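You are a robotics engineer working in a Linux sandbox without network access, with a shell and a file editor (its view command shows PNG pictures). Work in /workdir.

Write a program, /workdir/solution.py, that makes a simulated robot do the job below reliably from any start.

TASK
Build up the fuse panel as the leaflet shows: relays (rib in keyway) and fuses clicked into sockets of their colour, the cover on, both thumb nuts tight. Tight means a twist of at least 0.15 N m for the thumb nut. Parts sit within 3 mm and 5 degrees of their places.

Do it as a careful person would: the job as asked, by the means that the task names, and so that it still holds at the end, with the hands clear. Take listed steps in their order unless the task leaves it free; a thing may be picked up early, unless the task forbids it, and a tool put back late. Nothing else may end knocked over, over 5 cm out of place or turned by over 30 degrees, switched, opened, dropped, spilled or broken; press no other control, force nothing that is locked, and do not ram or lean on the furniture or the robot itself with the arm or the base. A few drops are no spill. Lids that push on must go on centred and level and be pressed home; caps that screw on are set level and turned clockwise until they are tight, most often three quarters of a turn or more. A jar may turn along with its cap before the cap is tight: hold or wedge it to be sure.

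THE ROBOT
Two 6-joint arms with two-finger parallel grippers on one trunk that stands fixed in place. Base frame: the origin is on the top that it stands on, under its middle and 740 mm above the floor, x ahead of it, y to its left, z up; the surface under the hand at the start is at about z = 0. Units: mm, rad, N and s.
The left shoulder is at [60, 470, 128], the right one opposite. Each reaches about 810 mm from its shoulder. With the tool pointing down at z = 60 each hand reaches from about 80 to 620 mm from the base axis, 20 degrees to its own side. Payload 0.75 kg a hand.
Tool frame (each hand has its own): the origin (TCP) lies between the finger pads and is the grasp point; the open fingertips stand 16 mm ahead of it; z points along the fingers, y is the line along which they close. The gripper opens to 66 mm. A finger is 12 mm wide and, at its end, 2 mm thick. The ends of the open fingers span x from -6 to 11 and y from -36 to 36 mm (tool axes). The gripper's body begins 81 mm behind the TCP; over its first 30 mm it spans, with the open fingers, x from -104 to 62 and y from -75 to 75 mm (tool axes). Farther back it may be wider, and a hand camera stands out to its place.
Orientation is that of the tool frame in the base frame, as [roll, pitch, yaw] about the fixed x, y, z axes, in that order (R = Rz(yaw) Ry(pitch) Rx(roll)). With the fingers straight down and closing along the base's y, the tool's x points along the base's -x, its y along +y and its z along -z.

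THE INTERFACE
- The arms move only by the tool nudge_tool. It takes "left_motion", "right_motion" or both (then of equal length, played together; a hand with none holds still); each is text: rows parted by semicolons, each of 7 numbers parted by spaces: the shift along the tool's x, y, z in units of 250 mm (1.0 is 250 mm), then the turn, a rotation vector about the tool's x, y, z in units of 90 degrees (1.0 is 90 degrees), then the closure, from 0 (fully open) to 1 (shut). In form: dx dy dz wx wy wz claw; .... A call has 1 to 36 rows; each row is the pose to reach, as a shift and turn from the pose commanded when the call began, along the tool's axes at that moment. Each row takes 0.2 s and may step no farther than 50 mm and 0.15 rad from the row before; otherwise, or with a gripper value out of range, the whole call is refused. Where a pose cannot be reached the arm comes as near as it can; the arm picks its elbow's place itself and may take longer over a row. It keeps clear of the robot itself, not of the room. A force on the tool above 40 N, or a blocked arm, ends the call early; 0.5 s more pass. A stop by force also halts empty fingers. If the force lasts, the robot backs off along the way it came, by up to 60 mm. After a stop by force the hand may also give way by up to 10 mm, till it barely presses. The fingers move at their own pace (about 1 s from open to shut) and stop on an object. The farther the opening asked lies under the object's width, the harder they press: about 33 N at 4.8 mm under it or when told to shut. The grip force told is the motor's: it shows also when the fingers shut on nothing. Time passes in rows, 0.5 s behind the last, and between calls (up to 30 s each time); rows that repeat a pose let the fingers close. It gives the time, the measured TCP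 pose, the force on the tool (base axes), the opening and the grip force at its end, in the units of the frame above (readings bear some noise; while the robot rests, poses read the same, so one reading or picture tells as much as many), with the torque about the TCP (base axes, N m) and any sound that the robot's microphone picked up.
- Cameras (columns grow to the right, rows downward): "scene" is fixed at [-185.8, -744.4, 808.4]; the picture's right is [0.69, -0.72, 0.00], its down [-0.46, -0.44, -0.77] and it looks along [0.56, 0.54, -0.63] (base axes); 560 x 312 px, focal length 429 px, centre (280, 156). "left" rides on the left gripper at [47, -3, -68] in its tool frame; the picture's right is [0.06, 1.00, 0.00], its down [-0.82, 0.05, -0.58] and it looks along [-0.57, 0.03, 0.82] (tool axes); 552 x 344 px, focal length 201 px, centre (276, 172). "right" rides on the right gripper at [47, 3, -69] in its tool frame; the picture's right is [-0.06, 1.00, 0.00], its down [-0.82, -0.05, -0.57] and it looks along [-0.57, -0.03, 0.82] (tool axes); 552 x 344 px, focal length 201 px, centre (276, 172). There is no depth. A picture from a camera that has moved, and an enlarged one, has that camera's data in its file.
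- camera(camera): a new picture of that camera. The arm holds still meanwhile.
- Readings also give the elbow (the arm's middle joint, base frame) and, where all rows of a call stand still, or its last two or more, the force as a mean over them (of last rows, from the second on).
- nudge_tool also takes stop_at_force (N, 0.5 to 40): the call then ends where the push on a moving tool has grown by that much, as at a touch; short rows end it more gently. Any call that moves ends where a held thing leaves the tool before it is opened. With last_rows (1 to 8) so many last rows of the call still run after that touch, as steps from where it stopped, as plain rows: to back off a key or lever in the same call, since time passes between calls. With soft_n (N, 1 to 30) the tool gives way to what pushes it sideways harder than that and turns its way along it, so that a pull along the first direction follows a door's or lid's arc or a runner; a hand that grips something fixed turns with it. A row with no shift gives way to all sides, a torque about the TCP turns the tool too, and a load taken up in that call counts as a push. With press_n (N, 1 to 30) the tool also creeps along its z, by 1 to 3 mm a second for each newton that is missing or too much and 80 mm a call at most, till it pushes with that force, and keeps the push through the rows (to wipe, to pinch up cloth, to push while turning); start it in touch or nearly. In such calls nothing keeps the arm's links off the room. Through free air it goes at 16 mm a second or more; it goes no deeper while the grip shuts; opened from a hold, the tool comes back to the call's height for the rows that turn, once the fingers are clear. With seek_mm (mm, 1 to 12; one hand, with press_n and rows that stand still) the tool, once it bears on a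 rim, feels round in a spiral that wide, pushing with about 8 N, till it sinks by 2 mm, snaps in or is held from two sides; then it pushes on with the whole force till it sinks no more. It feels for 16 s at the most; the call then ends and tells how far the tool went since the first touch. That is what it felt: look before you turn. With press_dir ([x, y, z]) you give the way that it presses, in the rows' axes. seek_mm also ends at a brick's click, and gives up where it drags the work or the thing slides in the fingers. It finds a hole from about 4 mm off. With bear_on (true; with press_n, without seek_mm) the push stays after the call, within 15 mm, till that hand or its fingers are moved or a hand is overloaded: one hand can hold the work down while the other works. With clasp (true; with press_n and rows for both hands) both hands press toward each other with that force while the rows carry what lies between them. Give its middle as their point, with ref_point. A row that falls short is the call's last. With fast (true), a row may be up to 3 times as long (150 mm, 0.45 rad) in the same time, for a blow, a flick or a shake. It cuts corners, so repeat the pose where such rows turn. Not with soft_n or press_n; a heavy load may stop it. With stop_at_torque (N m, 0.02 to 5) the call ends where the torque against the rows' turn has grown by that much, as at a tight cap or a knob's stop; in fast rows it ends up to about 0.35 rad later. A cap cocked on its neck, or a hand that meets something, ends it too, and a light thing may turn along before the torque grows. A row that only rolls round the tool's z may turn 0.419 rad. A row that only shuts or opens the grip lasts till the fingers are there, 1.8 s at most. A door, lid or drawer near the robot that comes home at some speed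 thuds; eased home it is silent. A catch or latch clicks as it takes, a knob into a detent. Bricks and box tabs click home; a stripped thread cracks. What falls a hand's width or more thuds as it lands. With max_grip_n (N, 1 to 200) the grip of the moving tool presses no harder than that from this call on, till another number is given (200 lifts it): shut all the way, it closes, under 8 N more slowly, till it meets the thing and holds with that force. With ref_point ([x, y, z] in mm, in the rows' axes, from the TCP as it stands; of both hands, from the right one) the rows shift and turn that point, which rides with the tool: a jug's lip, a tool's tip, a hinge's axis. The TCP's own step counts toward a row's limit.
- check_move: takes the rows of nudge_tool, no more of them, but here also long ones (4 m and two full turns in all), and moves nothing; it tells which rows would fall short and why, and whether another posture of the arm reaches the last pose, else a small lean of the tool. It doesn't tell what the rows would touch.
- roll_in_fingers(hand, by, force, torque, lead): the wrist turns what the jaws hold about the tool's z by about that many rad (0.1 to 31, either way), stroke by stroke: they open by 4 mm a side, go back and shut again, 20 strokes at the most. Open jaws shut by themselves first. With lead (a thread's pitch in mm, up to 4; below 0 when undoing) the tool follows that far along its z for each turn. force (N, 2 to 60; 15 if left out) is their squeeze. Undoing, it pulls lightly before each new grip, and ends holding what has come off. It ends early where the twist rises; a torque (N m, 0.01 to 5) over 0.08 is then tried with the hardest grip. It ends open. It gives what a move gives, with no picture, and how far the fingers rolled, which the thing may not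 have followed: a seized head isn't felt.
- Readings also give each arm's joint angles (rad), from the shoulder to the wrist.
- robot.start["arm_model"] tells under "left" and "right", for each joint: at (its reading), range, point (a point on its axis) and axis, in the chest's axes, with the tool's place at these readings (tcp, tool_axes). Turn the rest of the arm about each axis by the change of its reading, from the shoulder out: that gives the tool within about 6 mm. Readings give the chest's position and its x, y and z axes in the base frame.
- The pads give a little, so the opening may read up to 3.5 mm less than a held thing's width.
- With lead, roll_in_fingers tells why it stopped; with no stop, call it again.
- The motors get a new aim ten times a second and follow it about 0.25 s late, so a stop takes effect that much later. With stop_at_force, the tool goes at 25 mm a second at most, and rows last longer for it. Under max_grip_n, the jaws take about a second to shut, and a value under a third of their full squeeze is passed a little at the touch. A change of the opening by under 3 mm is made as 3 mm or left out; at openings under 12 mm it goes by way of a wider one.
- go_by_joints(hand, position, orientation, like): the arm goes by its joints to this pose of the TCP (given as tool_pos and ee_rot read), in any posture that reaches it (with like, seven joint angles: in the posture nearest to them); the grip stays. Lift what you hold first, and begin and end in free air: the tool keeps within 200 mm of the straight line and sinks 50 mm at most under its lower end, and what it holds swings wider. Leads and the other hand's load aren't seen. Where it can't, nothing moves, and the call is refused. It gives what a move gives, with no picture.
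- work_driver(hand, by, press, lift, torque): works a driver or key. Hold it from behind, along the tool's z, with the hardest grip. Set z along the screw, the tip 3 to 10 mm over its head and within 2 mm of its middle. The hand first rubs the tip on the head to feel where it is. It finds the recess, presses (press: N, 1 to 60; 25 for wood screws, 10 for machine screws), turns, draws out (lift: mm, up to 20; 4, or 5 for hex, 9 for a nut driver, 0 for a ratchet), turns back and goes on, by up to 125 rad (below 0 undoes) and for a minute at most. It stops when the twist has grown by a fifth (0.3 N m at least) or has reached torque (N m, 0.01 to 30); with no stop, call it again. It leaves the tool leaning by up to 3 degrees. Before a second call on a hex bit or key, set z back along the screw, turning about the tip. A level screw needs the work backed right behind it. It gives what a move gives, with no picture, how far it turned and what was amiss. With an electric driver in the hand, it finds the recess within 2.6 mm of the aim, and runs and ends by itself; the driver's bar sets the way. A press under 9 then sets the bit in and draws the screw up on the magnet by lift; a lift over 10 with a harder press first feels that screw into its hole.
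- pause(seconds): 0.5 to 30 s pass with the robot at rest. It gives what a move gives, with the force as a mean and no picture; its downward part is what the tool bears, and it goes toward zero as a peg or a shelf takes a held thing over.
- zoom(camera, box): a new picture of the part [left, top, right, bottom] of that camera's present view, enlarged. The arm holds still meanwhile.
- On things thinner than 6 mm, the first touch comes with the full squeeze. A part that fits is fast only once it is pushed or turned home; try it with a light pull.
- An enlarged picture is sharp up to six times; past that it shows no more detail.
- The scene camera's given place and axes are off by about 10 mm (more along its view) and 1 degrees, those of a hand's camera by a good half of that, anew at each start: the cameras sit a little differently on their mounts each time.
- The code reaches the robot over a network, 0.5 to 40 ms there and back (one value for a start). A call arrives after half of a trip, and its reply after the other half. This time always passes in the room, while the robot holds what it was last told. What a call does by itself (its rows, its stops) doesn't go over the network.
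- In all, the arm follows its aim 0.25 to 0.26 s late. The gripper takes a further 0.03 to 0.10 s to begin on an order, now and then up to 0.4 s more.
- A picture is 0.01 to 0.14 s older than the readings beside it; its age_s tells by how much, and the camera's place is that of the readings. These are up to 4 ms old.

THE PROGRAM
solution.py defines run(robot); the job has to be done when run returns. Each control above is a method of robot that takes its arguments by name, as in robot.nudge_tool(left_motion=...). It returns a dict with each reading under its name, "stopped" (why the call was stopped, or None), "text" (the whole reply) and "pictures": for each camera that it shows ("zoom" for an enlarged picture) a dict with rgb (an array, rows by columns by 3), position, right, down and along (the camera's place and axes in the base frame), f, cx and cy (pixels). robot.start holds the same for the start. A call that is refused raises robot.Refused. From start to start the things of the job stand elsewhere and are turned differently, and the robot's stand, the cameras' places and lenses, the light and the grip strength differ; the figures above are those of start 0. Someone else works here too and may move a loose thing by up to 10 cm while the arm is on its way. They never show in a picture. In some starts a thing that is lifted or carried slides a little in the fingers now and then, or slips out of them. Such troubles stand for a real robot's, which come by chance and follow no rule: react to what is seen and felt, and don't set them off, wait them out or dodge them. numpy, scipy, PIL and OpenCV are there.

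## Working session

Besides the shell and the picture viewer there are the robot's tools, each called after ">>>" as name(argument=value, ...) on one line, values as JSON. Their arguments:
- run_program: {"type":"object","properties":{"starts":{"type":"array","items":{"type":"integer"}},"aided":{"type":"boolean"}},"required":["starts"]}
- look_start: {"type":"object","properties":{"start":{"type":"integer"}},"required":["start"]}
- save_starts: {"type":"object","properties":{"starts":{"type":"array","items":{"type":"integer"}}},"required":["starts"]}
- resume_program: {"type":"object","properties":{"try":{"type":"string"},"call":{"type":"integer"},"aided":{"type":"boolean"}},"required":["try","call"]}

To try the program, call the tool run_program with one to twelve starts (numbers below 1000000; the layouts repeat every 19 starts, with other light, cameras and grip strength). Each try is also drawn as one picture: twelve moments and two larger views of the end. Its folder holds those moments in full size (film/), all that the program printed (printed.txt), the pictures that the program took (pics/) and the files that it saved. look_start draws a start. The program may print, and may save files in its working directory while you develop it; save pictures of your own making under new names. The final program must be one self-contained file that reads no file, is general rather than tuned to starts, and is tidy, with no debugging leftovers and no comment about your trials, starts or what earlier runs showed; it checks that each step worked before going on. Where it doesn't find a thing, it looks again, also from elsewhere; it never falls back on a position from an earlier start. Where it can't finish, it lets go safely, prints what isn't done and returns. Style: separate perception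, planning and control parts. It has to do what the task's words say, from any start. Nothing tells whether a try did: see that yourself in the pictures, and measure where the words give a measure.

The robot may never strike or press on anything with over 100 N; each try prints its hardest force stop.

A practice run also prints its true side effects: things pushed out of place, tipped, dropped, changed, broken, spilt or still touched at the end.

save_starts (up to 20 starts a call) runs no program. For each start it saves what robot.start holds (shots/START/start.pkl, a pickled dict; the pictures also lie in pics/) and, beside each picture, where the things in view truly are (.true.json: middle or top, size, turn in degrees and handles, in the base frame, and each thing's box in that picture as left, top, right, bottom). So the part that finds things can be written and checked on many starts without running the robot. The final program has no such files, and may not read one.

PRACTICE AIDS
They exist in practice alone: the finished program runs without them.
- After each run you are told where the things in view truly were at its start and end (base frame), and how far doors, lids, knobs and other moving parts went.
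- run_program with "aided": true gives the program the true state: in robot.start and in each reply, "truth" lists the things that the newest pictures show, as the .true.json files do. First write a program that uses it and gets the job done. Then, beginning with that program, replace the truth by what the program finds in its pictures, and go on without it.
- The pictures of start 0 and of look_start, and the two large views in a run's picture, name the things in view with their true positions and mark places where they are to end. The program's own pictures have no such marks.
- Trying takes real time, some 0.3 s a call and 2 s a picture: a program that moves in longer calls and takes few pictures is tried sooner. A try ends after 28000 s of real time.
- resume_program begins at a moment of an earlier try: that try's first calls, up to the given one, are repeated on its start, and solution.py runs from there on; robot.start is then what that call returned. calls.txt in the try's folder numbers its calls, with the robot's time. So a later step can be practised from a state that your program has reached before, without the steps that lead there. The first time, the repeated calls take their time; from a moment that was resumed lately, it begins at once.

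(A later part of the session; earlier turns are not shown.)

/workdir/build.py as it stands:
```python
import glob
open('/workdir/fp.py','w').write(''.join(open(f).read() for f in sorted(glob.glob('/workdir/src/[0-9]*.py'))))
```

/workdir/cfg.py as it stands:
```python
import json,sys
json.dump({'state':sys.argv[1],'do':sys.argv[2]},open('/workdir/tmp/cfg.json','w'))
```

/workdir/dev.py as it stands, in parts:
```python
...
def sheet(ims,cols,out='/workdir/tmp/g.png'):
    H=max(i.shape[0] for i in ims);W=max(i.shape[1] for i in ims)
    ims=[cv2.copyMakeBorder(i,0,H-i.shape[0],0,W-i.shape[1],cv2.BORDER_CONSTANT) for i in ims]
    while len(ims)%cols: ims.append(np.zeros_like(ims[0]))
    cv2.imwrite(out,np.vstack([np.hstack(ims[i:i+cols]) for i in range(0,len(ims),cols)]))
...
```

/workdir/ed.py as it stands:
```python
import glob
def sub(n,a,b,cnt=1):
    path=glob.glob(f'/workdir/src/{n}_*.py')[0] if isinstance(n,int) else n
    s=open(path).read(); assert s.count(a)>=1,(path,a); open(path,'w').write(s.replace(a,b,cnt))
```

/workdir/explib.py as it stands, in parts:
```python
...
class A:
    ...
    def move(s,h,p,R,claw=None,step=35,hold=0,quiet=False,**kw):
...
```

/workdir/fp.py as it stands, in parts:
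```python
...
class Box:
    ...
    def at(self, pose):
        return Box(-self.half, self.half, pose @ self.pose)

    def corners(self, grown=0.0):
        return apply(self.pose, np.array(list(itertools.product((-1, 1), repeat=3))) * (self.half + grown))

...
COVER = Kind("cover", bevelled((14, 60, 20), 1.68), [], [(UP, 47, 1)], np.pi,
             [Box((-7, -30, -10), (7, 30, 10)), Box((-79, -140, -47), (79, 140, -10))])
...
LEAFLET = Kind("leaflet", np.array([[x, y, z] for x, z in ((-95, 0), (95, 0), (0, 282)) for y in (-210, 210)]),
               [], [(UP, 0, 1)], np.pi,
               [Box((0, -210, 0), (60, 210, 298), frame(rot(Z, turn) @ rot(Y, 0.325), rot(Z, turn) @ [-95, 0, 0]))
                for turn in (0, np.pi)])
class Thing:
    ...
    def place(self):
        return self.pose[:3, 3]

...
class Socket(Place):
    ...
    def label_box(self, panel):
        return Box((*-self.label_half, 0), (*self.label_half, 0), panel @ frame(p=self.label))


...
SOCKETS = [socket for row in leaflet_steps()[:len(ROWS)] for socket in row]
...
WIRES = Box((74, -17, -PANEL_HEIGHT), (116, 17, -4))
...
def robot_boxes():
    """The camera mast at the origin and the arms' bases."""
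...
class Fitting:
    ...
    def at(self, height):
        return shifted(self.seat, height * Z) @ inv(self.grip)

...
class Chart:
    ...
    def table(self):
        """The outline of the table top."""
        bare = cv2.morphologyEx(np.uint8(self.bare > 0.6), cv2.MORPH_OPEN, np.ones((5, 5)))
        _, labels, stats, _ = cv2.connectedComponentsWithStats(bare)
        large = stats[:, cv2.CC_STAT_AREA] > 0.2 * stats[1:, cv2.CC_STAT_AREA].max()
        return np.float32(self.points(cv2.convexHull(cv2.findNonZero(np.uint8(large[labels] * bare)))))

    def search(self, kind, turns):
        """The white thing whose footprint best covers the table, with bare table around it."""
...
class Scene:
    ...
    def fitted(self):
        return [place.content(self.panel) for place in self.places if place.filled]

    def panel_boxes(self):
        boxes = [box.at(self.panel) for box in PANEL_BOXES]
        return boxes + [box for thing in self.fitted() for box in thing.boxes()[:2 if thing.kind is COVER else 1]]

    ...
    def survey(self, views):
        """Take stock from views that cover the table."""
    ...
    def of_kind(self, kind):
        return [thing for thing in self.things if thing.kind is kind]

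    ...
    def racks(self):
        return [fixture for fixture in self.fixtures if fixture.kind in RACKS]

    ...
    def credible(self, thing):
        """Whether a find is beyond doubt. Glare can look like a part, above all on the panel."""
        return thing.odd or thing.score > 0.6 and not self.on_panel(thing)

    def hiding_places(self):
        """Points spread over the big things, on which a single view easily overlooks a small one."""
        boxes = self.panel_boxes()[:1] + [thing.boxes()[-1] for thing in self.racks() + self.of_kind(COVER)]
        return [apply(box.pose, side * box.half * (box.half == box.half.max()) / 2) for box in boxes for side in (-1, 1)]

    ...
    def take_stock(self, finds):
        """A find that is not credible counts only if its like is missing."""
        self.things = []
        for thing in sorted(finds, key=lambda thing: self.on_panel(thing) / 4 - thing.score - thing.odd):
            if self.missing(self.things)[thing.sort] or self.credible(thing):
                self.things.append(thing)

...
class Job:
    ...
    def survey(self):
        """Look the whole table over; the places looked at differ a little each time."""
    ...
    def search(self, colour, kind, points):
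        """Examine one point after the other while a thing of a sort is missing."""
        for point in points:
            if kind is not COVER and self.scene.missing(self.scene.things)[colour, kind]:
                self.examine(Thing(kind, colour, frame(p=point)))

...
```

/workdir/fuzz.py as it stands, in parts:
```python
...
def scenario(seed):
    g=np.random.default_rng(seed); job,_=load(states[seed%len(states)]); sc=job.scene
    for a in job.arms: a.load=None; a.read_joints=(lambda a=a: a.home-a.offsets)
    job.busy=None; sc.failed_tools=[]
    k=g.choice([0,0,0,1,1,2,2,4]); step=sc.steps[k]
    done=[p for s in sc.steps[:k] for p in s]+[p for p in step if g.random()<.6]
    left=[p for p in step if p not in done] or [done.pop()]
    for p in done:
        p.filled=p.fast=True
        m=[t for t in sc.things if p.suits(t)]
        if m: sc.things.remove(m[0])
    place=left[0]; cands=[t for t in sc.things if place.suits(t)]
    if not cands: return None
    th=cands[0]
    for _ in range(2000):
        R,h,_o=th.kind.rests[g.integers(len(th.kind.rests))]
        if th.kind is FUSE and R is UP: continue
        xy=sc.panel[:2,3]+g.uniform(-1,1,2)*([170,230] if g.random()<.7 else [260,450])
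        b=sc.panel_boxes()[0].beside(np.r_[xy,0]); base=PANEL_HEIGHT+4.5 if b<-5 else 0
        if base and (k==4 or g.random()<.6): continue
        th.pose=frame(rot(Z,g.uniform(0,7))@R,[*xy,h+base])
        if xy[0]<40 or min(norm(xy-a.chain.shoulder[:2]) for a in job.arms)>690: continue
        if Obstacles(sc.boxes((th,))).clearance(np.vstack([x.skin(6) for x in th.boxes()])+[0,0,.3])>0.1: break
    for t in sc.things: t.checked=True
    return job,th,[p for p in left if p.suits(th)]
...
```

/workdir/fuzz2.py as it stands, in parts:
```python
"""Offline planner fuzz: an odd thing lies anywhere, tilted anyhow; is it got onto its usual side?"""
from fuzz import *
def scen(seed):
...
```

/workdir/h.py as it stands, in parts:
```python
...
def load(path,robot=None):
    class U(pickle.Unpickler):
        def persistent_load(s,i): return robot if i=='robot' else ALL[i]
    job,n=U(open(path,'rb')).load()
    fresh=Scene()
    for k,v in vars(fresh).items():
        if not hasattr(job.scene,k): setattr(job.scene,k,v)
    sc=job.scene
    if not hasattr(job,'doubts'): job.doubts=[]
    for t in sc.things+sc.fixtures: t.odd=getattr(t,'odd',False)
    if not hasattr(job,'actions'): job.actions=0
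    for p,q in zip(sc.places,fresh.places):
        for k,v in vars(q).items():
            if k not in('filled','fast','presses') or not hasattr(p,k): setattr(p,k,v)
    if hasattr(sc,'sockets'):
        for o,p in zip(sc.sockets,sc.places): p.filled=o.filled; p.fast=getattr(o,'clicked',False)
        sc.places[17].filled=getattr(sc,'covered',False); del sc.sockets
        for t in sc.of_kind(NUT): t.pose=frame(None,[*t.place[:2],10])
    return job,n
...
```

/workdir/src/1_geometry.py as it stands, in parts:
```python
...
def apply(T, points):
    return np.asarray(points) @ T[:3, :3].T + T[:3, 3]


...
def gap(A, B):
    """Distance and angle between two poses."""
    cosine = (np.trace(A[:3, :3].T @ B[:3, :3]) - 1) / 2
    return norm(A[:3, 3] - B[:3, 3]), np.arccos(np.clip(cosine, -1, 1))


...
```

View /workdir/runs/052_start197/film.png

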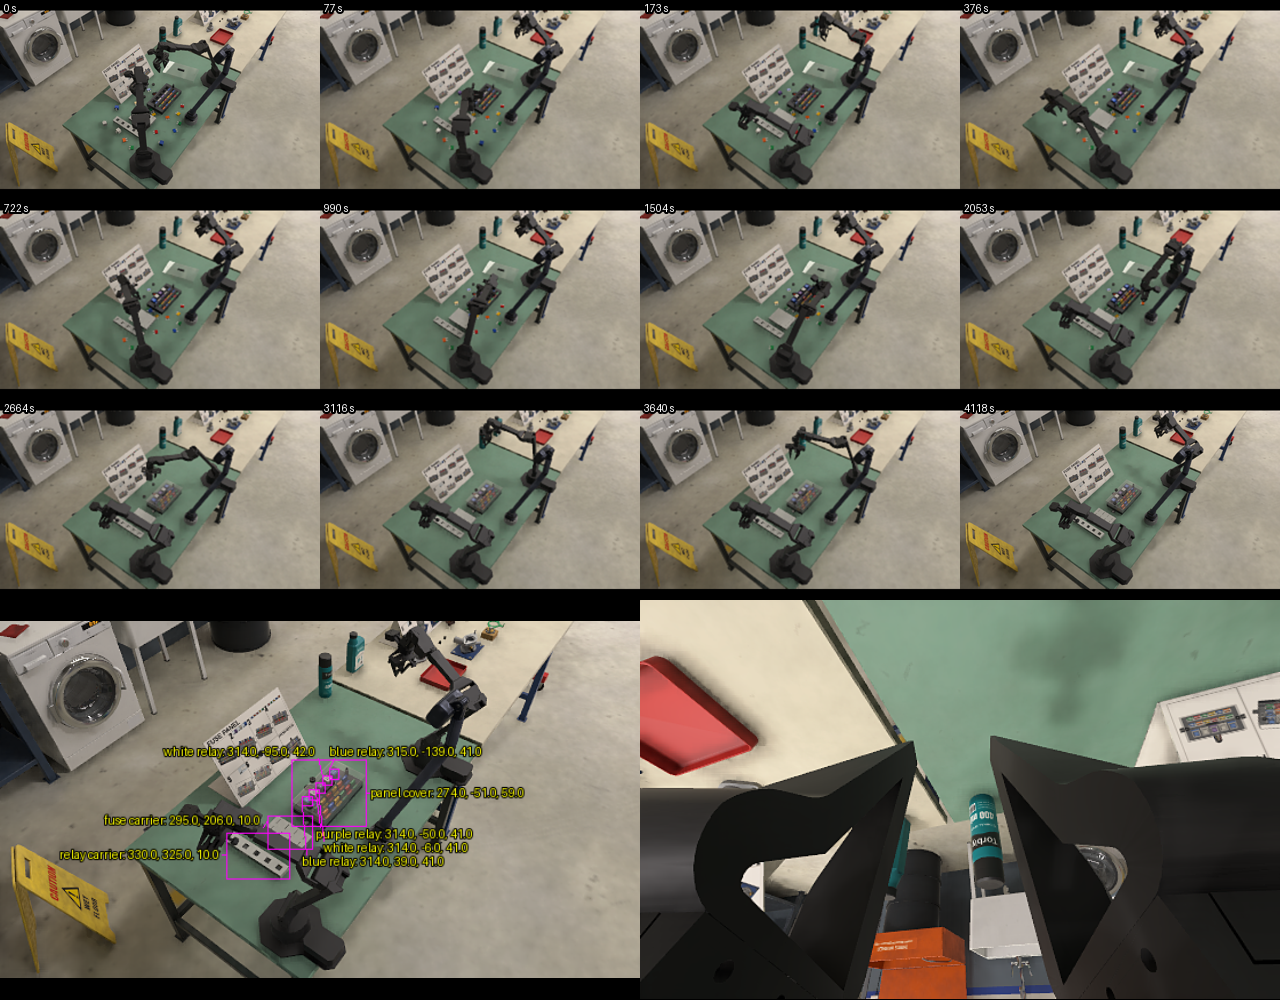

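```bash
cd /workdir && grep -E "EXAMINE|TROUBLE" runs/052_start197/log.txt | tail -22 | cut -c1-200; ls runs/052_start197/ | grep -E "^d(19[89]|20[012]|219|22)" | tr '\n' ' '; python3 - <<'E'
from h import *
fs=sorted(glob.glob('runs/052_start197/d198*.jpg')+glob.glob('runs/052_start197/d199*.jpg')+glob.glob('runs/052_start197/d200*.jpg')+glob.glob('runs/052_start197/d202*.jpg')+glob.glob('runs/052_start197/d2451*.jpg'))
sheet([cv2.imread(f) for f in fs][:6],3)
E
```

```text
551   EXAMINE 4.1s 5v blue relay known [288. 114.  14.] [ 0.  1. -0.] 0.56 -> ['odd 0.75 [287. 119.  22.] [0.64 0.33 0.7 ]']
601   EXAMINE 4.0s 5v blue relay known [285. 116.  14.] [-0.  1. -0.] 0.73 -> ['odd 0.71 [286. 119.  22.] [0.63 0.32 0.7 ]']
641   EXAMINE 3.8s 5v blue relay known [256. 125.  14.] [-0. -1.  0.] 0.46 -> ['odd 0.71 [251. 126.  20.] [-0.92 -0.02  0.38]']
680   EXAMINE 3.6s 5v blue relay known [ 92. 210.  14.] [-0.  1. -0.] 0.64 -> ['odd 0.83 [ 89. 209.  17.] [-0.97  0.23  0.01]']
697   TROUBLE the blue relay slipped from the fingers [287. 125.  86.]
723   EXAMINE 3.6s 5v blue relay known [247. 161.  35.] [0. 1. 0.] 0.78 -> ['same 0.78 [247. 161.  35.] [0.   1.   0.01]']
764   TROUBLE the blue relay slipped from the fingers [244. 140. 131.]
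792   EXAMINE 4.4s 5v blue relay known [304. 125.  14.] [ 0. -1.  0.] 0.72 -> ['same 0.72 [304. 125.  14.] [ 0. -1.  0.]']
939   TROUBLE the orange fuse slipped from the fingers [136. 336.  73.]
967   EXAMINE 2.4s 5v orange fuse known [156. 361.   5.] [-1. -0.  0.] 0.95 -> ['same 0.95 [156. 361.   5.] [-1. -0.  0.]']
1350   TROUBLE the red fuse slipped from the fingers [129. -92.  95.]
1376   EXAMINE 2.4s 5v red fuse known [130. -86.   5.] [-1. -0. -0.] 0.94 -> ['same 0.94 [130. -86.   5.] [-1. -0. -0.]']
1393   TROUBLE the red fuse slipped from the fingers [ 132. -119.   46.]
1419   EXAMINE 2.4s 5v red fuse known [ 143. -100.    4.] [-1. -0.  0.] 0.91 -> ['same 0.91 [ 143. -100.    4.] [-1. -0.  0.]']
1593   TROUBLE the blue fuse slipped from the fingers [206.   9.  86.]
1624   EXAMINE 3.4s 5v blue fuse known [151.  26.   5.] [-1.  0. -0.] 0.89 -> ['same 0.89 [151.  26.   5.] [-1.  0. -0.]']
1976   TROUBLE the dark thumb nut slipped from the fingers [336. -32. 127.]
1994   TROUBLE the right thumb nut is not on its stud [ 274. -172.   81.]
2026   EXAMINE 0.2s 5v dark thumb nut known [ 54. 194.  12.] [-0.  1.  0.] 0.61 -> ['same 0.61 [ 54. 194.  12.] [-0.  1.  0.]']
2730   TROUBLE the dark thumb nut does not lie as expected [496. -83.  12.]
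2765   EXAMINE 2.5s 5v dark thumb nut known [ 171. -215.   10.] [ 0. -0.  1.] 0.47 -> []
2785   EXAMINE 0.2s 5v dark thumb nut  [496. -83.  12.] [0. 0. 1.] 0.00 -> []
d1982_update.jpg d1999_update.jpg d2004_update.jpg d2026_exam.jpg d2190_update.jpg d2195_update.jpg d2199_update.jpg d2204_update.jpg d2209_update.jpg d2214_update.jpg d2282_update.jpg d2288_update.jpg d2293_update.jpg d2297_update.jpg 
```

View /workdir/tmp/g.png

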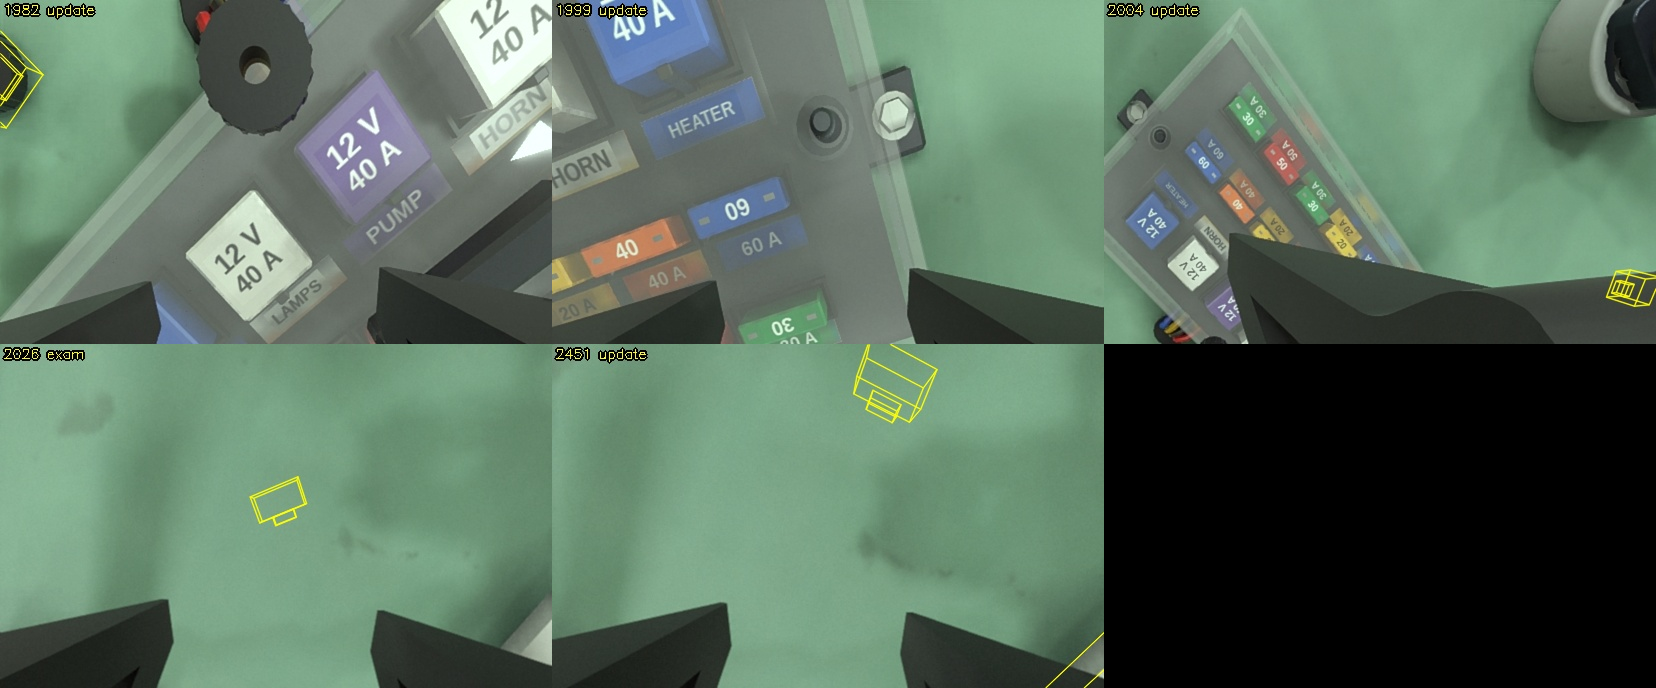

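```bash
cd /workdir && n=$(grep -n "DROP white" runs/052_start190/log.txt | tail -1 | cut -d: -f1); tail -n +$((n-3)) runs/052_start190/log.txt | grep -v "settle\|== \|press\|shut" | cut -c1-230 | head -50; echo; n=$(grep -n "DROP purple" runs/052_start192/log.txt | tail -1 | cut -d: -f1); tail -n +$((n-3)) runs/052_start192/log.txt | grep -v "settle\|== \|press\|shut" | cut -c1-200 | head -16
```

```text
954   width 29.8
958   DROP white relay [ 159. -141.  101.] 0.0
959   TROUBLE the white relay slipped from the fingers [ 164. -152.   89.]
966   update 0.5s ['yef 0.58 [165 -66   4]'] missing ['white relay']
971   update 1.1s ['ref 0.86 [116 -32   5]', 'yef 0.84 [165 -65   4]', 'dat 0.78 [ 243 -233   10]', 'dat 0.60 [ 65 -87  10]'] missing ['white relay']
976   update 2.3s ['ref 0.86 [116 -32   4]', 'grf 0.85 [461 -26   4]', 'yef 0.82 [430 127   4]', 'yef 0.80 [165 -66   4]', 'orf 0.72 [403  -7   4]', 'grf 0.68 [368 117   4]', 'dat 0.63 [ 65 -87  10]'] missing ['white relay']
981   update 3.2s ['yef 0.79 [165 -66   4]', 'ref 0.79 [116 -31   4]', 'blf 0.77 [273 121   5]', 'orf 0.74 [402  -6   4]', 'grf 0.68 [368 117   4]', 'dat 0.60 [ 65 -87  10]', 'yef 0.55 [431 126   4]'] missing ['white relay']
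1001   EXAMINE 0.3s 5v white relay  [ 164. -152.   89.] [0. 0. 1.] 0.00 -> []
1021   EXAMINE 0.3s 5v white relay  [ 277. -116.   19.] [0. 0. 1.] 0.00 -> []
1041   EXAMINE 5.5s 5v white relay  [278.  19.  19.] [0. 0. 1.] 0.00 -> []
1106   update 17.3s ['blf 0.92 [133 181   4]', 'yef 0.89 [430 127   4]', 'grf 0.88 [368 118   4]', 'orf 0.88 [ 404 -107    5]', 'grf 0.88 [168 298   5]', 'yef 0.85 [172  87   5]', 'ref 0.85 [116 -32   4]', 'orf 0.84 [401  -6   4]'
1126   EXAMINE 0.2s 5v white relay  [ 277. -116.   19.] [0. 0. 1.] 0.00 -> []
1146   EXAMINE 3.6s 5v white relay  [278.  19.  19.] [0. 0. 1.] 0.00 -> []
1168   EXAMINE 6.3s 5v white relay  [257. 207.  10.] [0. 0. 1.] 0.00 -> []
1188   EXAMINE 6.0s 5v white relay  [341. 206.  10.] [0. 0. 1.] 0.00 -> []
1208   EXAMINE 5.7s 5v white relay  [270. 326.  11.] [0. 0. 1.] 0.00 -> []
1228   EXAMINE 5.4s 5v white relay  [400. 325.  11.] [0. 0. 1.] 0.00 -> []
1250   EXAMINE 0.2s 5v white relay  [ 459. -591.   18.] [0. 0. 1.] 0.00 -> []
1270   EXAMINE 0.2s 5v white relay  [ 360. -492.   19.] [0. 0. 1.] 0.00 -> []
1274   update 0.6s ['whr 0.61 [ 505 -286   14]'] missing ['white relay']
1274  take white relay [ 505. -286.   14.] right cost 0.8 open 45 tilt 20 -> [ 430. -200.   14.]
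1278   hover 0.76 dz 0.7 [ 0.   0.7 -0.1] [ 0.   0.2 -0. ]
1285   width 27.5
1292  take white relay [ 430. -200.   14.] right cost 0.7 open 45 tilt 49 -> white relay in row 1, place 2 from the right
1296   hover 0.66 dz 3.8 [ 2.1  3.8 -0.5] [ -0.3   0.3 -89.9]
1296   TROUBLE the rib of the white relay is on another side
1297  take white relay [ 432. -199.   18.] right cost 0.8 open 42 tilt 49 -> white relay in row 1, place 2 from the right
1301   hover 0.80 dz 0.6 [-0.6 -0.2  0.6] [-0.3  0.1 -0.1]
1313   width 26.9
1321   hand 0.68 [1.4 0.2 1. ] [ 0.  -0.2  0. ]
1322   labels 127 0.70 [0.1 0.  0.2] [-0.   0.  -0.1]
1333   push_in True [-1.5 -0.5  4.1] [ 0.4  0.6 -0.5] z0 58.9
1335   FITTED white relay in row 1, place 2 from the right False
1344    heard snap nudge_tool
1345   click True right lean 0.0 off [-1.3 -0.4 -6.4]
1411   update 13.4s ['blf 0.92 [133 182   4]', 'yef 0.91 [431 128   4]', 'grf 0.89 [368 118   5]', 'ref 0.89 [116 -32   4]', 'yef 0.88 [165 -65   5]', 'orf 0.88 [ 404 -106    4]', 'ref 0.87 [489 247   4]', 'orf 0.87 [401  -6   4]'
1431   EXAMINE 0.2s 5v white relay  [ 277. -116.   19.] [0. 0. 1.] 0.00 -> []
1451   EXAMINE 4.6s 5v white relay  [278.  19.  19.] [0. 0. 1.] 0.00 -> []
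1473   EXAMINE 5.9s 5v white relay  [257. 207.  11.] [0. 0. 1.] 0.00 -> []
1493   EXAMINE 6.1s 5v white relay  [341. 206.  11.] [0. 0. 1.] 0.00 -> []
1513   EXAMINE 5.9s 5v white relay  [270. 327.  11.] [0. 0. 1.] 0.00 -> []
1533   EXAMINE 5.3s 5v white relay  [400. 326.  11.] [0. 0. 1.] 0.00 -> []
1555   EXAMINE 3.6s 5v white relay  [ 459. -590.   19.] [0. 0. 1.] 0.00 -> []
1575   EXAMINE 0.2s 5v white relay  [ 360. -491.   18.] [0. 0. 1.] 0.00 -> []
1639   update 22.6s ['yef 0.90 [429 127   4]', 'blf 0.90 [133 181   4]', 'grf 0.88 [368 118   4]', 'grf 0.88 [168 297   5]', 'orf 0.87 [ 404 -107    5]', 'grf 0.84 [460 -26   4]', 'ref 0.84 [116 -32   4]', 'ref 0.84 [488 247   4]'
1643   update 0.9s [] missing ['white relay']
1648   update 4.2s ['ref 0.84 [490 246   4]', 'yef 0.84 [431 127   5]', 'grf 0.84 [461 -25   4]', 'orf 0.83 [ 405 -108    4]', 'grf 0.83 [368 118   4]', 'orf 0.78 [402  -5   4]', 'dat 0.76 [ 243 -233   10]'] missing ['white relay'
1653   update 2.8s ['yef 0.85 [431 127   4]', 'blf 0.83 [270 122   5]', 'grf 0.82 [368 118   4]', 'ref 0.79 [116 -31   4]', 'yef 0.70 [166 -65   4]', 'dat 0.68 [ 243 -233   10]', 'ref 0.67 [490 247   5]', 'yef 0.59 [172  88   4]']
1658   update 1.6s ['yef 0.83 [431 127   4]', 'orf 0.83 [403  -6   4]', 'grf 0.77 [368 118   4]', 'ref 0.72 [490 247   4]'] missing ['white relay']
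1722   update 20.0s ['blf 0.92 [133 181   5]', 'grf 0.90 [368 118   5]', 'yef 0.89 [430 128   5]', 'orf 0.88 [ 404 -107    5]', 'ref 0.88 [116 -32   4]', 'grf 0.87 [168 298   4]', 'yef 0.87 [165 -66   4]', 'ref 0.87 [489 247   4]'

501   width 29.9
505   DROP purple relay [209. -30. 120.] 0.0
506   TROUBLE the purple relay slipped from the fingers [203. -20. 108.]
512   update 0.7s [] missing ['purple relay']
517   update 3.2s ['blf 0.86 [379 118   4]', 'blr 0.79 [415 277  14]', 'grf 0.75 [420 233   4]', 'grf 0.68 [366 228   4]', 'ref 0.60 [246 248   4]', 'grf 0.56 [436 132   4]'] missing ['purple relay']
522   update 1.7s ['ref 0.82 [246 248   4]', 'whr 0.68 [183 219  14]'] missing ['purple relay']
527   update 3.9s ['blf 0.79 [379 117   4]', 'grf 0.73 [420 233   4]', 'grf 0.73 [437 132   4]', 'grf 0.68 [366 227   4]'] missing ['purple relay']
547   EXAMINE 0.3s 5v purple relay  [203. -20. 108.] [0. 0. 1.] 0.00 -> []
569   EXAMINE 0.2s 5v purple relay  [276. -13.  19.] [0. 0. 1.] 0.00 -> []
591   EXAMINE 0.3s 5v purple relay  [275. 122.  19.] [0. 0. 1.] 0.00 -> []
597   update 0.9s ['ref 0.87 [246 247   4]', 'whr 0.85 [182 219  14]'] missing ['purple relay']
597  take white relay [182. 219.  14.] left cost 1.0 open 45 tilt 20 -> [130. 180.  14.]
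601   hover 0.87 dz 1.2 [-0.1  1.2  0.1] [-0.1  1.1  0. ]
608   width 29.9
615  take white relay [130. 180.  14.] right cost 0.8 open 45 tilt 49 -> white relay in row 1, place 4 from the right
621   hover 0.74 dz -0.3 [-0.4 -0.3  0.8] [-0.2 -0.1 -0.2]
```

```bash
cd /workdir && grep -h -E "DROP|EXAMINE" runs/052_start19[0267]/log.txt runs/050_start19?/log.txt | grep -A1 DROP | grep -v "^--" | cut -c1-110 | paste - - | awk '{$1=""; print}' | sed -E 's/[0-9]+ EXAMINE [0-9.]+s [0-9]v//' | cut -c1-120 | head -70
```

```text
 DROP purple relay [147. 42. 116.] 0.0  purple relay known [123. 135. 14.] [ 0. 1. -0.] 0.51 -> ['odd 0.98 [123. 136. 11
 DROP white relay [ 133. -143. 66.] 0.0  white relay known [ 77. -124. 13.] [ 0. 0. -1.] 0.86 -> ['same 0.86 [ 77. -124.
 DROP white relay [ 345. -178. 126.] 0.0  white relay [ 343. -167. 114.] [0. 0. 1.] 0.00 -> []
 DROP white relay [ 117. -174. 95.] 0.0  white relay known [ 129. -102. 14.] [-0. -1. -0.] 0.70 -> ['odd 0.82 [ 131. -10
 DROP white relay [ 159. -141. 101.] 0.0  white relay [ 164. -152. 89.] [0. 0. 1.] 0.00 -> []
 DROP white relay [225. 194. 115.] 0.0  white relay known [181. 220. 14.] [-0. 1. -0.] 0.82 -> ['same 0.82 [181. 220. 14
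 DROP purple relay [273. 489. 121.] 0.0  purple relay known [352. 520. 14.] [ 1. -0. -0.] 0.70 -> ['same 0.70 [352. 520.
 DROP purple relay [209. -30. 120.] 0.0  purple relay [203. -20. 108.] [0. 0. 1.] 0.00 -> []
 DROP white relay [186. 123. 99.] 0.0  white relay known [139. 140. 14.] [-0. 1. 0.] 0.85 -> ['same 0.85 [139. 140. 14.]
 DROP white relay [298. 91. 103.] 0.0  white relay known [263. 101. 53.] [ 0. 1. -0.] 0.81 -> ['odd 0.72 [264. 101. 55.]
 DROP blue relay [179. 157. 117.] 0.0  blue relay known [52. 61. 14.] [0. 1. 0.] 0.54 -> ['odd 1.03 [46. 61. 12.] [ 1. -
 DROP blue relay [60. 72. 58.] 0.0  blue relay known [ 70. 103. 14.] [-0. -1. 0.] 0.82 -> ['same 0.82 [ 70. 103. 14.] [-
 DROP purple relay [139. 94. 113.] 0.0  purple relay known [33. 65. 14.] [-0. 1. 0.] 0.48 -> ['odd 0.88 [33. 67. 12.] [-
 DROP green fuse [236. -10. 99.] 0.0  green fuse known [214. 54. 4.] [-1. 0. -0.] 0.68 -> ['odd 0.73 [217. 51. 11.] [-0.
 DROP blue fuse [142. -80. 70.] 0.0  blue fuse known [143. -73. 5.] [-1. -0. 0.] 0.94 -> ['same 0.94 [143. -73. 5.] [-1
 DROP blue fuse [227. -68. 114.] 0.0  blue fuse [234. -68. 97.] [0. 0. 1.] 0.00 -> ['odd 0.72 [232. -37. 44.] [1. 0.01 0
 DROP blue fuse [429. 17. 84.] 0.0  blue fuse known [399. 4. 5.] [-1. 0. -0.] 0.94 -> ['same 0.94 [399. 4. 5.] [-1
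 DROP red fuse [325. -83. 102.] 0.0  red fuse known [474. -96. 14.] [-0. 1. -0.] 0.48 -> ['odd 0.86 [471. -97. 13.] [-0.
 DROP red fuse [ 275. -155. 104.] 0.0  red fuse known [ 409. -184. 4.] [-1. 0. 0.] 0.86 -> ['same 0.86 [ 409. -184. 4.
 DROP blue relay [255. 141. 79.] 0.0  blue relay known [266. 118. 24.] [-0. 0. 1.] 0.82 -> ['odd 0.60 [270. 120. 25.] [-
 DROP blue relay [251. 119. 128.] 0.0  blue relay known [288. 114. 14.] [ 0. 1. -0.] 0.56 -> ['odd 0.75 [287. 119. 22.] 
 DROP blue relay [295. 123. 97.] 0.0  blue relay known [247. 161. 35.] [0. 1. 0.] 0.78 -> ['same 0.78 [247. 161. 35.] [0
 DROP blue relay [246. 134. 140.] 0.0  blue relay known [304. 125. 14.] [ 0. -1. 0.] 0.72 -> ['same 0.72 [304. 125. 14.]
 DROP orange fuse [147. 339. 87.] 0.0  orange fuse known [156. 361. 5.] [-1. -0. 0.] 0.95 -> ['same 0.95 [156. 361. 5.] 
 DROP red fuse [125. -92. 108.] 0.0  red fuse known [130. -86. 5.] [-1. -0. -0.] 0.94 -> ['same 0.94 [130. -86. 5.] [-1.
 DROP red fuse [ 135. -117. 58.] 0.0  red fuse known [ 143. -100. 4.] [-1. -0. 0.] 0.91 -> ['same 0.91 [ 143. -100. 4.
 DROP blue fuse [196. 9. 102.] 0.0  blue fuse known [151. 26. 5.] [-1. 0. -0.] 0.89 -> ['same 0.89 [151. 26. 5.] [-1
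 DROP dark thumb nut [336. -32. 139.] 0.0  dark thumb nut known [ 54. 194. 12.] [-0. 1. 0.] 0.61 -> ['same 0.61 [ 54. 19
 DROP purple relay [146. 39. 116.] 0.0  purple relay known [94. 39. 24.] [-0. 0. 1.] 0.76 -> ['odd 0.71 [90. 42. 12.] [-
 DROP white relay [363. 69. 115.] 0.0  white relay known [311. 25. 53.] [ 0. -1. -0.] 0.62 -> ['odd 0.62 [285. 73. 12.] 
 DROP white relay [ 238. -122. 106.] 0.0  white relay known [ 312. -105. 52.] [ 0. 1. -0.] 0.54 -> ['odd 0.55 [ 307. -10
 DROP white relay [ 127. -192. 114.] 0.0  white relay known [ 178. -127. 24.] [-0. -0. 1.] 0.81 -> ['same 0.81 [ 178. -1
 DROP blue relay [237. -52. 132.] 0.0  blue relay [234. -39. 121.] [0. 0. 1.] 0.00 -> []
 DROP blue relay [303. 86. 119.] 0.0  blue relay known [250. 120. 35.] [ 0. -1. 0.] 0.84 -> ['odd 0.50 [250. 120. 34.] [
 DROP yellow fuse [134. -98. 59.] 0.0  yellow fuse known [ 116. -103. 5.] [-1. 0. 0.] 0.91 -> ['same 0.91 [ 116. -103.
 DROP orange fuse [ 124. -108. 111.] 0.0  orange fuse known [ 128. -103. 4.] [-1. 0. 0.] 0.91 -> ['same 0.91 [ 128. -103
 DROP blue fuse [205. 67. 111.] 0.0  blue fuse known [179. 70. 4.] [-1. -0. 0.] 0.92 -> ['same 0.92 [179. 70. 4.] [-1
 DROP white relay [242. 45. 116.] 0.0  white relay known [244. 65. 53.] [-0. 1. -0.] 0.80 -> ['odd 0.55 [246. 66. 50.] [
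 DROP white relay [ 102. -195. 107.] 0.0  white relay known [ 52. -63. 14.] [ 0. 1. -0.] 0.81 -> ['same 0.81 [ 52. -63. 
 DROP purple relay [ 87. -192. 95.] 0.0  purple relay known [ 3. -137. 14.] [0. 1. 0.] 0.61 -> ['odd 0.51 [ 5. -136. 16.
 DROP purple relay [ 78. -90. 99.] 0.0  purple relay known [130. -75. 14.] [-0. 1. 0.] 0.60 -> ['odd 0.55 [131. -73. 17.
 DROP purple relay [ 167. -141. 65.] 0.0  purple relay known [ 253. -124. 14.] [ 0. -1. 0.] 0.75 -> ['same 0.75 [ 253. -
 DROP yellow fuse [317. 374. 109.] 0.0  yellow fuse known [342. 383. 26.] [-1. -0. -0.] 0.87 -> ['same 0.87 [342. 383. 2
 DROP blue fuse [130. 111. 119.] 0.0  blue fuse known [130. 112. 4.] [-1. -0. -0.] 0.93 -> ['same 0.93 [130. 112. 4.] [-
 DROP yellow fuse [123. -86. 94.] 0.0  yellow fuse known [134. -56. 5.] [-1. 0. 0.] 0.94 -> ['same 0.94 [134. -56. 5.] [
 DROP yellow fuse [139. 37. 60.] 0.0  yellow fuse known [137. -34. 5.] [-1. -0. -0.] 0.89 -> ['same 0.89 [137. -34. 5.] 
 DROP yellow fuse [136. 76. 59.] 0.0  yellow fuse known [138. -2. 5.] [-1. 0. 0.] 0.90 -> ['same 0.90 [138. -2. 5.] [
 DROP dark thumb nut [260. -69. 139.] 0.0  dark thumb nut [278. -69. 81.] [0. 0. 1.] 0.00 -> []
 DROP dark thumb nut [282. -35. 177.] 0.0  dark thumb nut [282. -35. 166.] [0. 0. 1.] 0.00 -> ['odd 0.62 [286. -13. 79.]
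 DROP white relay [227. -46. 136.] 0.0  white relay [225. -34. 125.] [0. 0. 1.] 0.00 -> []
 DROP blue relay [193. 257. 118.] 0.0  blue relay known [227. 285. 14.] [ 0. 1. -0.] 0.67 -> ['odd 0.57 [226. 288. 16.] 
 DROP blue relay [210. 195. 112.] 0.0  blue relay known [404. 131. 14.] [-0. 1. 0.] 0.80 -> ['odd 0.56 [403. 131. 13.] [
 DROP white relay [423. 17. 66.] 0.0  white relay known [428. 85. 14.] [ 0. -1. -0.] 0.82 -> ['same 0.82 [428. 85. 14.] 
 DROP purple relay [216. 33. 96.] 0.0  purple relay known [109. 131. 14.] [ 0. -1. 0.] 0.45 -> ['odd 0.52 [109. 129. 13.
```

```bash
cd /workdir && PYTHONPATH=. python3 - <<'E'
from ed import sub
sub(5,'''        """Points spread over the big things, on which a single view easily overlooks a small one."""
        boxes = self.panel_boxes()[:1] + [thing.boxes()[-1] for thing in self.racks() + self.of_kind(COVER)]
        return [apply(box.pose, side * box.half * (box.half == box.half.max()) / 2) for box in boxes for side in (-1, 1)]
''','''        """Points on the big things and near the robot's body, where a single view easily overlooks a small thing."""
        boxes = self.panel_boxes()[:1] + [thing.boxes()[-1] for thing in self.racks() + self.of_kind(COVER)]
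        points = [apply(box.pose, side * box.half * (box.half == box.half.max()) / 2) for box in boxes for side in (-1, 1)]
        return points + [np.array([x, side * y, 0.0]) for x, y in ((55, 65), (0, 165), (0, 300)) for side in (-1, 1)]
''')
sub(5,'''        kept, colour = [suspect] if suspect in self.things and self.credible(suspect) else [], suspect.colour
        self.things = [thing for thing in self.things if thing is not suspect]
        hulls = [box.corners(4) for box in robot_boxes() + [WIRES.at(self.panel)]]
        hulls += [socket.label_box(self.panel).corners(1) for socket in SOCKETS if socket.colour == colour]
        hulls += [thing.hulls(1)[0] for thing in self.fitted() + self.things if thing.colour == colour]
        hulls += [thing.hulls(6)[0] for thing in self.fixtures if thing.kind is LEAFLET]
        if colour == "dark" and self.of_kind(COVER):
            hulls.append(self.panel_boxes()[0].corners(2))
''','''        kept, colour = [suspect] if suspect in self.things and self.credible(suspect) else [], suspect.colour
        self.things = [thing for thing in self.things if thing is not suspect]
        hulls = [WIRES.at(self.panel).corners(4)] + [thing.hulls(6)[0] for thing in self.fixtures if thing.kind is LEAFLET]
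        hulls += [socket.label_box(self.panel).corners(1) for socket in SOCKETS if socket.colour == colour]
        hulls += [thing.hulls(1)[0] for thing in self.fitted() + self.things if thing.colour == colour]
        if colour == "dark":
            bare_panel = self.panel_boxes()[:1] if self.of_kind(COVER) else []
            hulls += [box.corners(3) for box in robot_boxes() + bare_panel]
''')
sub(5,'''                kept.append(found)
        self.take_stock(self.things + kept)''','''                kept.append(found)
        self.take_stock(self.things + [thing for thing in kept if found or thing.checked])''')
sub(8,'''            self.troubles += 6
            self.survey()
            return self.search(places[0].colour, places[0].kind, self.scene.hiding_places())
''','''            return self.look_everywhere(places[0].colour, places[0].kind)
''')
sub(8,'''    def clear_up(self, doubt):''','''    def look_everywhere(self, colour, kind):
        """Look for a missing thing: by turns in the hiding places and all over the table."""
        self.troubles += 4
        self.hunts += 1
        if self.hunts % 2 == 0:
            self.search(colour, kind, self.scene.hiding_places())
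        else:
            self.survey()

    def clear_up(self, doubt):''')
sub(8,'''        """Look for a missing thing: by turns in the hiding places and all over the table."""''','''        """Look for a missing thing: by turns all over the table and in the hiding places."""''')
sub(8,"self.actions = self.troubles = 0","self.actions = self.troubles = self.hunts = 0")
sub(8,'''        finally:
            move.place.filled = arm.load is None  # a nut that has left the fingers may sit on the stud
''','''        finally:  # a nut that has left the fingers over the stud may sit on it
            move.place.filled = arm.load is None and gap(arm.pose @ grip, seat)[0] < 45
''')
E
python3 build.py; sed -n 1,123p src/1_geometry.py | grep -n -E "LOW|HIGH" | head -4
sed -e 's/xy=sc.panel\[:2,3\]+g.uniform.*/xy=np.array([g.uniform(-50,70),g.uniform(-340,340)*g.random()**.5])/' -e 's/xy\[0\]<40 or //' fuzz.py > fuzzb.py; sed 's/from fuzz import/from fuzzb import/' fuzz2.py > fuzz2b.py
export OMP_NUM_THREADS=1 OPENBLAS_NUM_THREADS=1
timeout 400 python3 fuzz2b.py "range(0,70,2)" > tmp/f0.txt 2>&1 &
timeout 400 python3 fuzz2b.py "range(1,70,2)" > tmp/f1.txt 2>&1; wait; cat tmp/f0.txt tmp/f1.txt | sed -E "s/^(ok |BAD).*\] (\[.*\]) [0-9]+s/\1 \2/" | sort | uniq -c; grep -h BAD tmp/f?.txt
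```

```text
85:    LOW = np.array([-2.9, -1.7, 0.36, -2.9, 0.2, -2.93])
86:    HIGH = np.array([2.9, 1.17, 2.65, 2.9, 2.1, 2.93])
123:        return min((q - self.LOW).min(), (self.HIGH - q).min())
      3 ok  ['half', 'half', 'lay', 'IN']
     15 ok  ['half', 'lay', 'IN']
     48 ok  ['lay', 'IN']
      1 ok  ['slide', 'half', 'lay', 'IN']
      1 ok  ['slide', 'lay', 'IN']
```

```bash
cd /workdir && sed -i "s/    if not hasattr(job,'actions'): job.actions=0/&\n    if not hasattr(job,'hunts'): job.hunts=0/" h.py && ls runs/052_start192/state05* runs/052_start190/state09[56]* runs/052_start197/state197*; python3 cfg.py 'runs/052_start192/state0507.pkl' "LIMIT[0]=1500; job.scene.steps=job.scene.steps[:1]; job.build(); job.finish()"
```

```text
runs/052_start190/state0960.pkl
runs/052_start192/state0507.pkl
runs/052_start192/state0591.pkl
runs/052_start192/state0597.pkl
runs/052_start197/state1977.pkl
```

>>> resume_program(try="052_start192", call=507)

```text
start 192: the program ran to its end; ended at 1239 s after 368 calls; force stops 0; side effects: none; picture: runs/053_start192/film.png
truly, at the start (base frame, mm): panel cover middle [337.0, -384.0, 29.0], turned 127.0 degrees; blue relay middle [418.0, 277.0, 14.0], turned 56.0 degrees; white relay middle [371.0, 511.0, 14.0], turned 162.0 degrees; purple relay middle [270.0, 561.0, 14.0], turned 97.0 degrees; white relay middle [538.0, 466.0, 14.0], turned -99.0 degrees; blue relay middle [442.0, 173.0, 14.0], turned -104.0 degrees; green blade fuse middle [432.0, 124.0, 5.0], turned 120.0 degrees; yellow blade fuse middle [459.0, 537.0, 5.0], turned 160.0 degrees; red blade fuse middle [241.0, 245.0, 5.0], turned 75.0 degrees; yellow blade fuse middle [420.0, 59.0, 5.0], turned 17.0 degrees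; orange blade fuse middle [51.0, 141.0, 5.0], turned 82.0 degrees; blue blade fuse middle [384.0, 109.0, 5.0], turned -127.0 degrees; orange blade fuse middle [384.0, -92.0, 5.0], turned -92.0 degrees; blue blade fuse middle [496.0, 405.0, 5.0], turned -171.0 degrees; yellow blade fuse middle [442.0, 346.0, 5.0], turned -8.0 degrees; green blade fuse middle [428.0, 227.0, 5.0], turned -96.0 degrees
truly, at the end (base frame, mm): panel cover middle [337.0, -384.0, 29.0], turned 127.0 degrees; blue relay middle [314.0, -39.0, 42.0], turned -90.0 degrees; white relay middle [314.0, 6.0, 41.0], turned -90.0 degrees; purple relay middle [314.0, 50.0, 41.0], turned -90.0 degrees; white relay middle [314.0, 94.0, 41.0], turned -90.0 degrees; blue relay middle [314.0, 139.0, 41.0], turned -90.0 degrees; green blade fuse middle [432.0, 124.0, 5.0], turned 120.0 degrees; yellow blade fuse middle [459.0, 537.0, 5.0], turned 160.0 degrees; red blade fuse middle [241.0, 245.0, 5.0], turned 75.0 degrees; yellow blade fuse middle [420.0, 59.0, 5.0], turned 17.0 degrees; orange blade fuse middle [51.0, 141.0, 5.0], turned 82.0 degrees; blue blade fuse middle [384.0, 109.0, 5.0], turned -127.0 degrees; orange blade fuse middle [384.0, -92.0, 5.0], turned -92.0 degrees; yellow blade fuse middle [442.0, 346.0, 5.0], turned -8.0 degrees; green blade fuse middle [428.0, 227.0, 5.0], turned -96.0 degrees; red blade fuse middle [9.0, 229.0, 5.0], turned 85.0 degrees
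Trouble: the white relay does not lie as expected.
Not done: blue fuse in row 2, place 1 from the right; orange fuse in row 2, place 2 from the right; yellow fuse in row 2, place 3 from the right; red fuse in row 2, place 4 from the right; yellow fuse in row 2, place 5 from the right; green fuse in row 2, place 6 from the right; green fuse in row 3, place 1 from the right; red fuse in row 3, place 2 from the right; green fuse in row 3, place 3 from the right; yellow fuse in row 3, place 4 from the right; blue fuse in row 3, place 5 from the right; orange fuse in row 3, place 6 from the right; cover; right thumb nut; left thumb nut.
calls 875 sim 1239 wall 749 in calls 299 pics 57
```

```bash
cd /workdir && grep -E "EXAMINE|TROUBLE| take" runs/053_start192/log.txt | cut -c1-170; python3 cfg.py 'runs/052_start190/state0960.pkl' "LIMIT[0]=2500; job.scene.steps=job.scene.steps[:1]; job.build(); job.scene.places=job.scene.places[:5]; job.finish()"
```

```text
547   EXAMINE 0.3s 5v purple relay  [203. -20. 108.] [0. 0. 1.] 0.00 -> []
569   EXAMINE 0.3s 5v purple relay  [276. -13.  19.] [0. 0. 1.] 0.00 -> []
590   EXAMINE 4.5s 5v purple relay  [ 55. -65.   0.] [0. 0. 1.] 0.00 -> ['odd 0.81 [ 26. -58.  13.] [ 0.    0.01 -1.  ]']
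590  take purple relay [ 26. -58.  13.] right cost -1.4 open 42 tilt 20 -> [ 230. -160.   13.]
628   EXAMINE 4.4s 5v purple relay known [ 229. -158.   14.] [ 0. -1. -0.] 0.63 -> ['odd 0.83 [ 230. -159.   12.] [ 0.02 -0.   -1.  ]']
628  take purple relay [ 230. -159.   12.] right cost 1.2 open 45 tilt 38 -> [430. -20.  14.]
644  take purple relay [430. -20.  14.] right cost 0.7 open 45 tilt 0 -> [ 150. -120.   14.]
661  take purple relay [ 150. -120.   14.] right cost 0.7 open 45 tilt 49 -> purple relay in row 1, place 3 from the right
712  take blue relay [414. 279.  14.] left cost 2.0 open 45 tilt 0 -> [130. -60.  14.]
727  take blue relay [130. -60.  14.] right cost 1.6 open 45 tilt 49 -> blue relay in row 1, place 1 from the right
777  take white relay [182. 219.  14.] left cost 1.1 open 45 tilt 38 -> [ 210. -160.   14.]
797  take white relay [ 210. -160.   14.] right cost 0.7 open 45 tilt 49 -> white relay in row 1, place 4 from the right
803   TROUBLE the white relay does not lie as expected [ 210. -160.   14.]
829   EXAMINE 3.9s 5v white relay known [ 209. -159.   14.] [-0.  1.  0.] 0.80 -> ['same 0.80 [ 209. -159.   14.] [-0.  1.  0.]']
829  take white relay [ 209. -159.   14.] right cost 0.7 open 45 tilt 43 -> white relay in row 1, place 4 from the right
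```

>>> resume_program(try="052_start190", call=960)

```text
start 190: the program ran to its end; ended at 1974 s after 435 calls; force stops 0; side effects: none; picture: runs/054_start190/film.png
truly, at the start (base frame, mm): panel cover middle [345.0, -480.0, 29.0], turned 135.0 degrees; blue relay middle [440.0, 61.0, 14.0], turned -157.0 degrees; white relay middle [333.0, 409.0, 14.0], turned -95.0 degrees; purple relay middle [432.0, 435.0, 14.0], turned 84.0 degrees; white relay middle [546.0, 190.0, 14.0], turned -4.0 degrees; blue relay middle [569.0, 351.0, 14.0], turned 121.0 degrees; green blade fuse middle [462.0, -21.0, 5.0], turned -45.0 degrees; yellow blade fuse middle [421.0, 130.0, 5.0], turned 63.0 degrees; red blade fuse middle [489.0, 251.0, 5.0], turned -48.0 degrees; yellow blade fuse middle [168.0, -71.0, 5.0], turned -118.0 degrees; orange blade fuse middle [402.0, -1.0, 5.0], turned -36.0 degrees; blue blade fuse middle [124.0, 177.0, 5.0], turned 108.0 degrees; orange blade fuse middle [407.0, -103.0, 5.0], turned -48.0 degrees; blue blade fuse middle [268.0, 113.0, 9.0], turned -178.0 degrees; yellow blade fuse middle [162.0, 84.0, 5.0], turned 104.0 degrees; green blade fuse middle [162.0, 301.0, 5.0], turned 10.0 degrees
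truly, at the end (base frame, mm): panel cover middle [411.0, -541.0, 29.0], turned 136.0 degrees; blue relay middle [314.0, -139.0, 41.0], turned -90.0 degrees; white relay middle [314.0, -6.0, 42.0], turned -90.0 degrees; purple relay middle [314.0, -50.0, 42.0], turned -90.0 degrees; white relay middle [314.0, -95.0, 42.0], turned -90.0 degrees; blue relay middle [314.0, 39.0, 41.0], turned -90.0 degrees; green blade fuse middle [462.0, -21.0, 5.0], turned -45.0 degrees; yellow blade fuse middle [421.0, 130.0, 5.0], turned 63.0 degrees; red blade fuse middle [489.0, 251.0, 5.0], turned -48.0 degrees; yellow blade fuse middle [168.0, -71.0, 5.0], turned -118.0 degrees; orange blade fuse middle [402.0, -1.0, 5.0], turned -36.0 degrees; blue blade fuse middle [124.0, 177.0, 5.0], turned 108.0 degrees; orange blade fuse middle [407.0, -103.0, 5.0], turned -48.0 degrees; blue blade fuse middle [268.0, 113.0, 9.0], turned -178.0 degrees; yellow blade fuse middle [162.0, 84.0, 5.0], turned 104.0 degrees; green blade fuse middle [162.0, 301.0, 5.0], turned 10.0 degrees
Trouble: the white relay does not lie as expected.
The fuse panel is built up.
calls 1395 sim 1974 wall 1128 in calls 339 pics 82
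```

```bash
cd /workdir && grep -E "EXAMINE|TROUBLE| take" runs/054_start190/log.txt | cut -c1-170; python3 cfg.py 'runs/052_start197/state1977.pkl' "LIMIT[0]=4000; job.scene.places[18].filled=False; job.build(); job.finish()"
```

```text
1001   EXAMINE 0.3s 5v white relay  [ 164. -152.   89.] [0. 0. 1.] 0.00 -> []
1021   EXAMINE 0.3s 5v white relay  [ 277. -116.   19.] [0. 0. 1.] 0.00 -> []
1041   EXAMINE 4.0s 5v white relay  [ 55. -65.   0.] [0. 0. 1.] 0.00 -> []
1061   EXAMINE 3.9s 5v white relay  [   0. -165.    0.] [0. 0. 1.] 0.00 -> ['odd 0.84 [ -32. -162.   13.] [-0.  1. -0.]']
1081   EXAMINE 4.0s 5v white relay  [278.  19.  19.] [0. 0. 1.] 0.00 -> []
1081  take white relay [ -32. -162.   13.] right cost 0.9 open 45 tilt 0 -> [150.  20.  14.]
1102  take white relay [150.  20.  14.] right cost 0.5 open 45 tilt 0 -> [ 130. -140.   14.]
1121  take white relay [ 130. -140.   14.] right cost 0.7 open 45 tilt 49 -> white relay in row 1, place 2 from the right
1243   TROUBLE the white relay does not lie as expected [ 579. -310.   14.]
1270   EXAMINE 4.0s 5v white relay known [ 502. -278.   14.] [ 0.  1. -0.] 0.64 -> ['odd 0.92 [ 504. -283.   19.] [-0.97  0.24  0.  ]']
1270  take white relay [ 504. -283.   19.] right cost 2.0 open 42 tilt 24 -> [ 130. -140.   17.]
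1313   EXAMINE 3.9s 5v white relay known [ 129. -141.   14.] [ 0.  1. -0.] 0.73 -> ['odd 0.88 [ 130. -139.   16.] [-0.97  0.23  0.  ]']
1313  take white relay [ 130. -139.   16.] right cost 3.2 open 50 tilt 25 -> [ 130. -180.   14.]
1328  take white relay [ 130. -180.   14.] right cost 0.6 open 45 tilt 0 -> [ 130. -140.   14.]
1345  take white relay [ 130. -140.   14.] right cost 0.7 open 45 tilt 49 -> white relay in row 1, place 4 from the right
```

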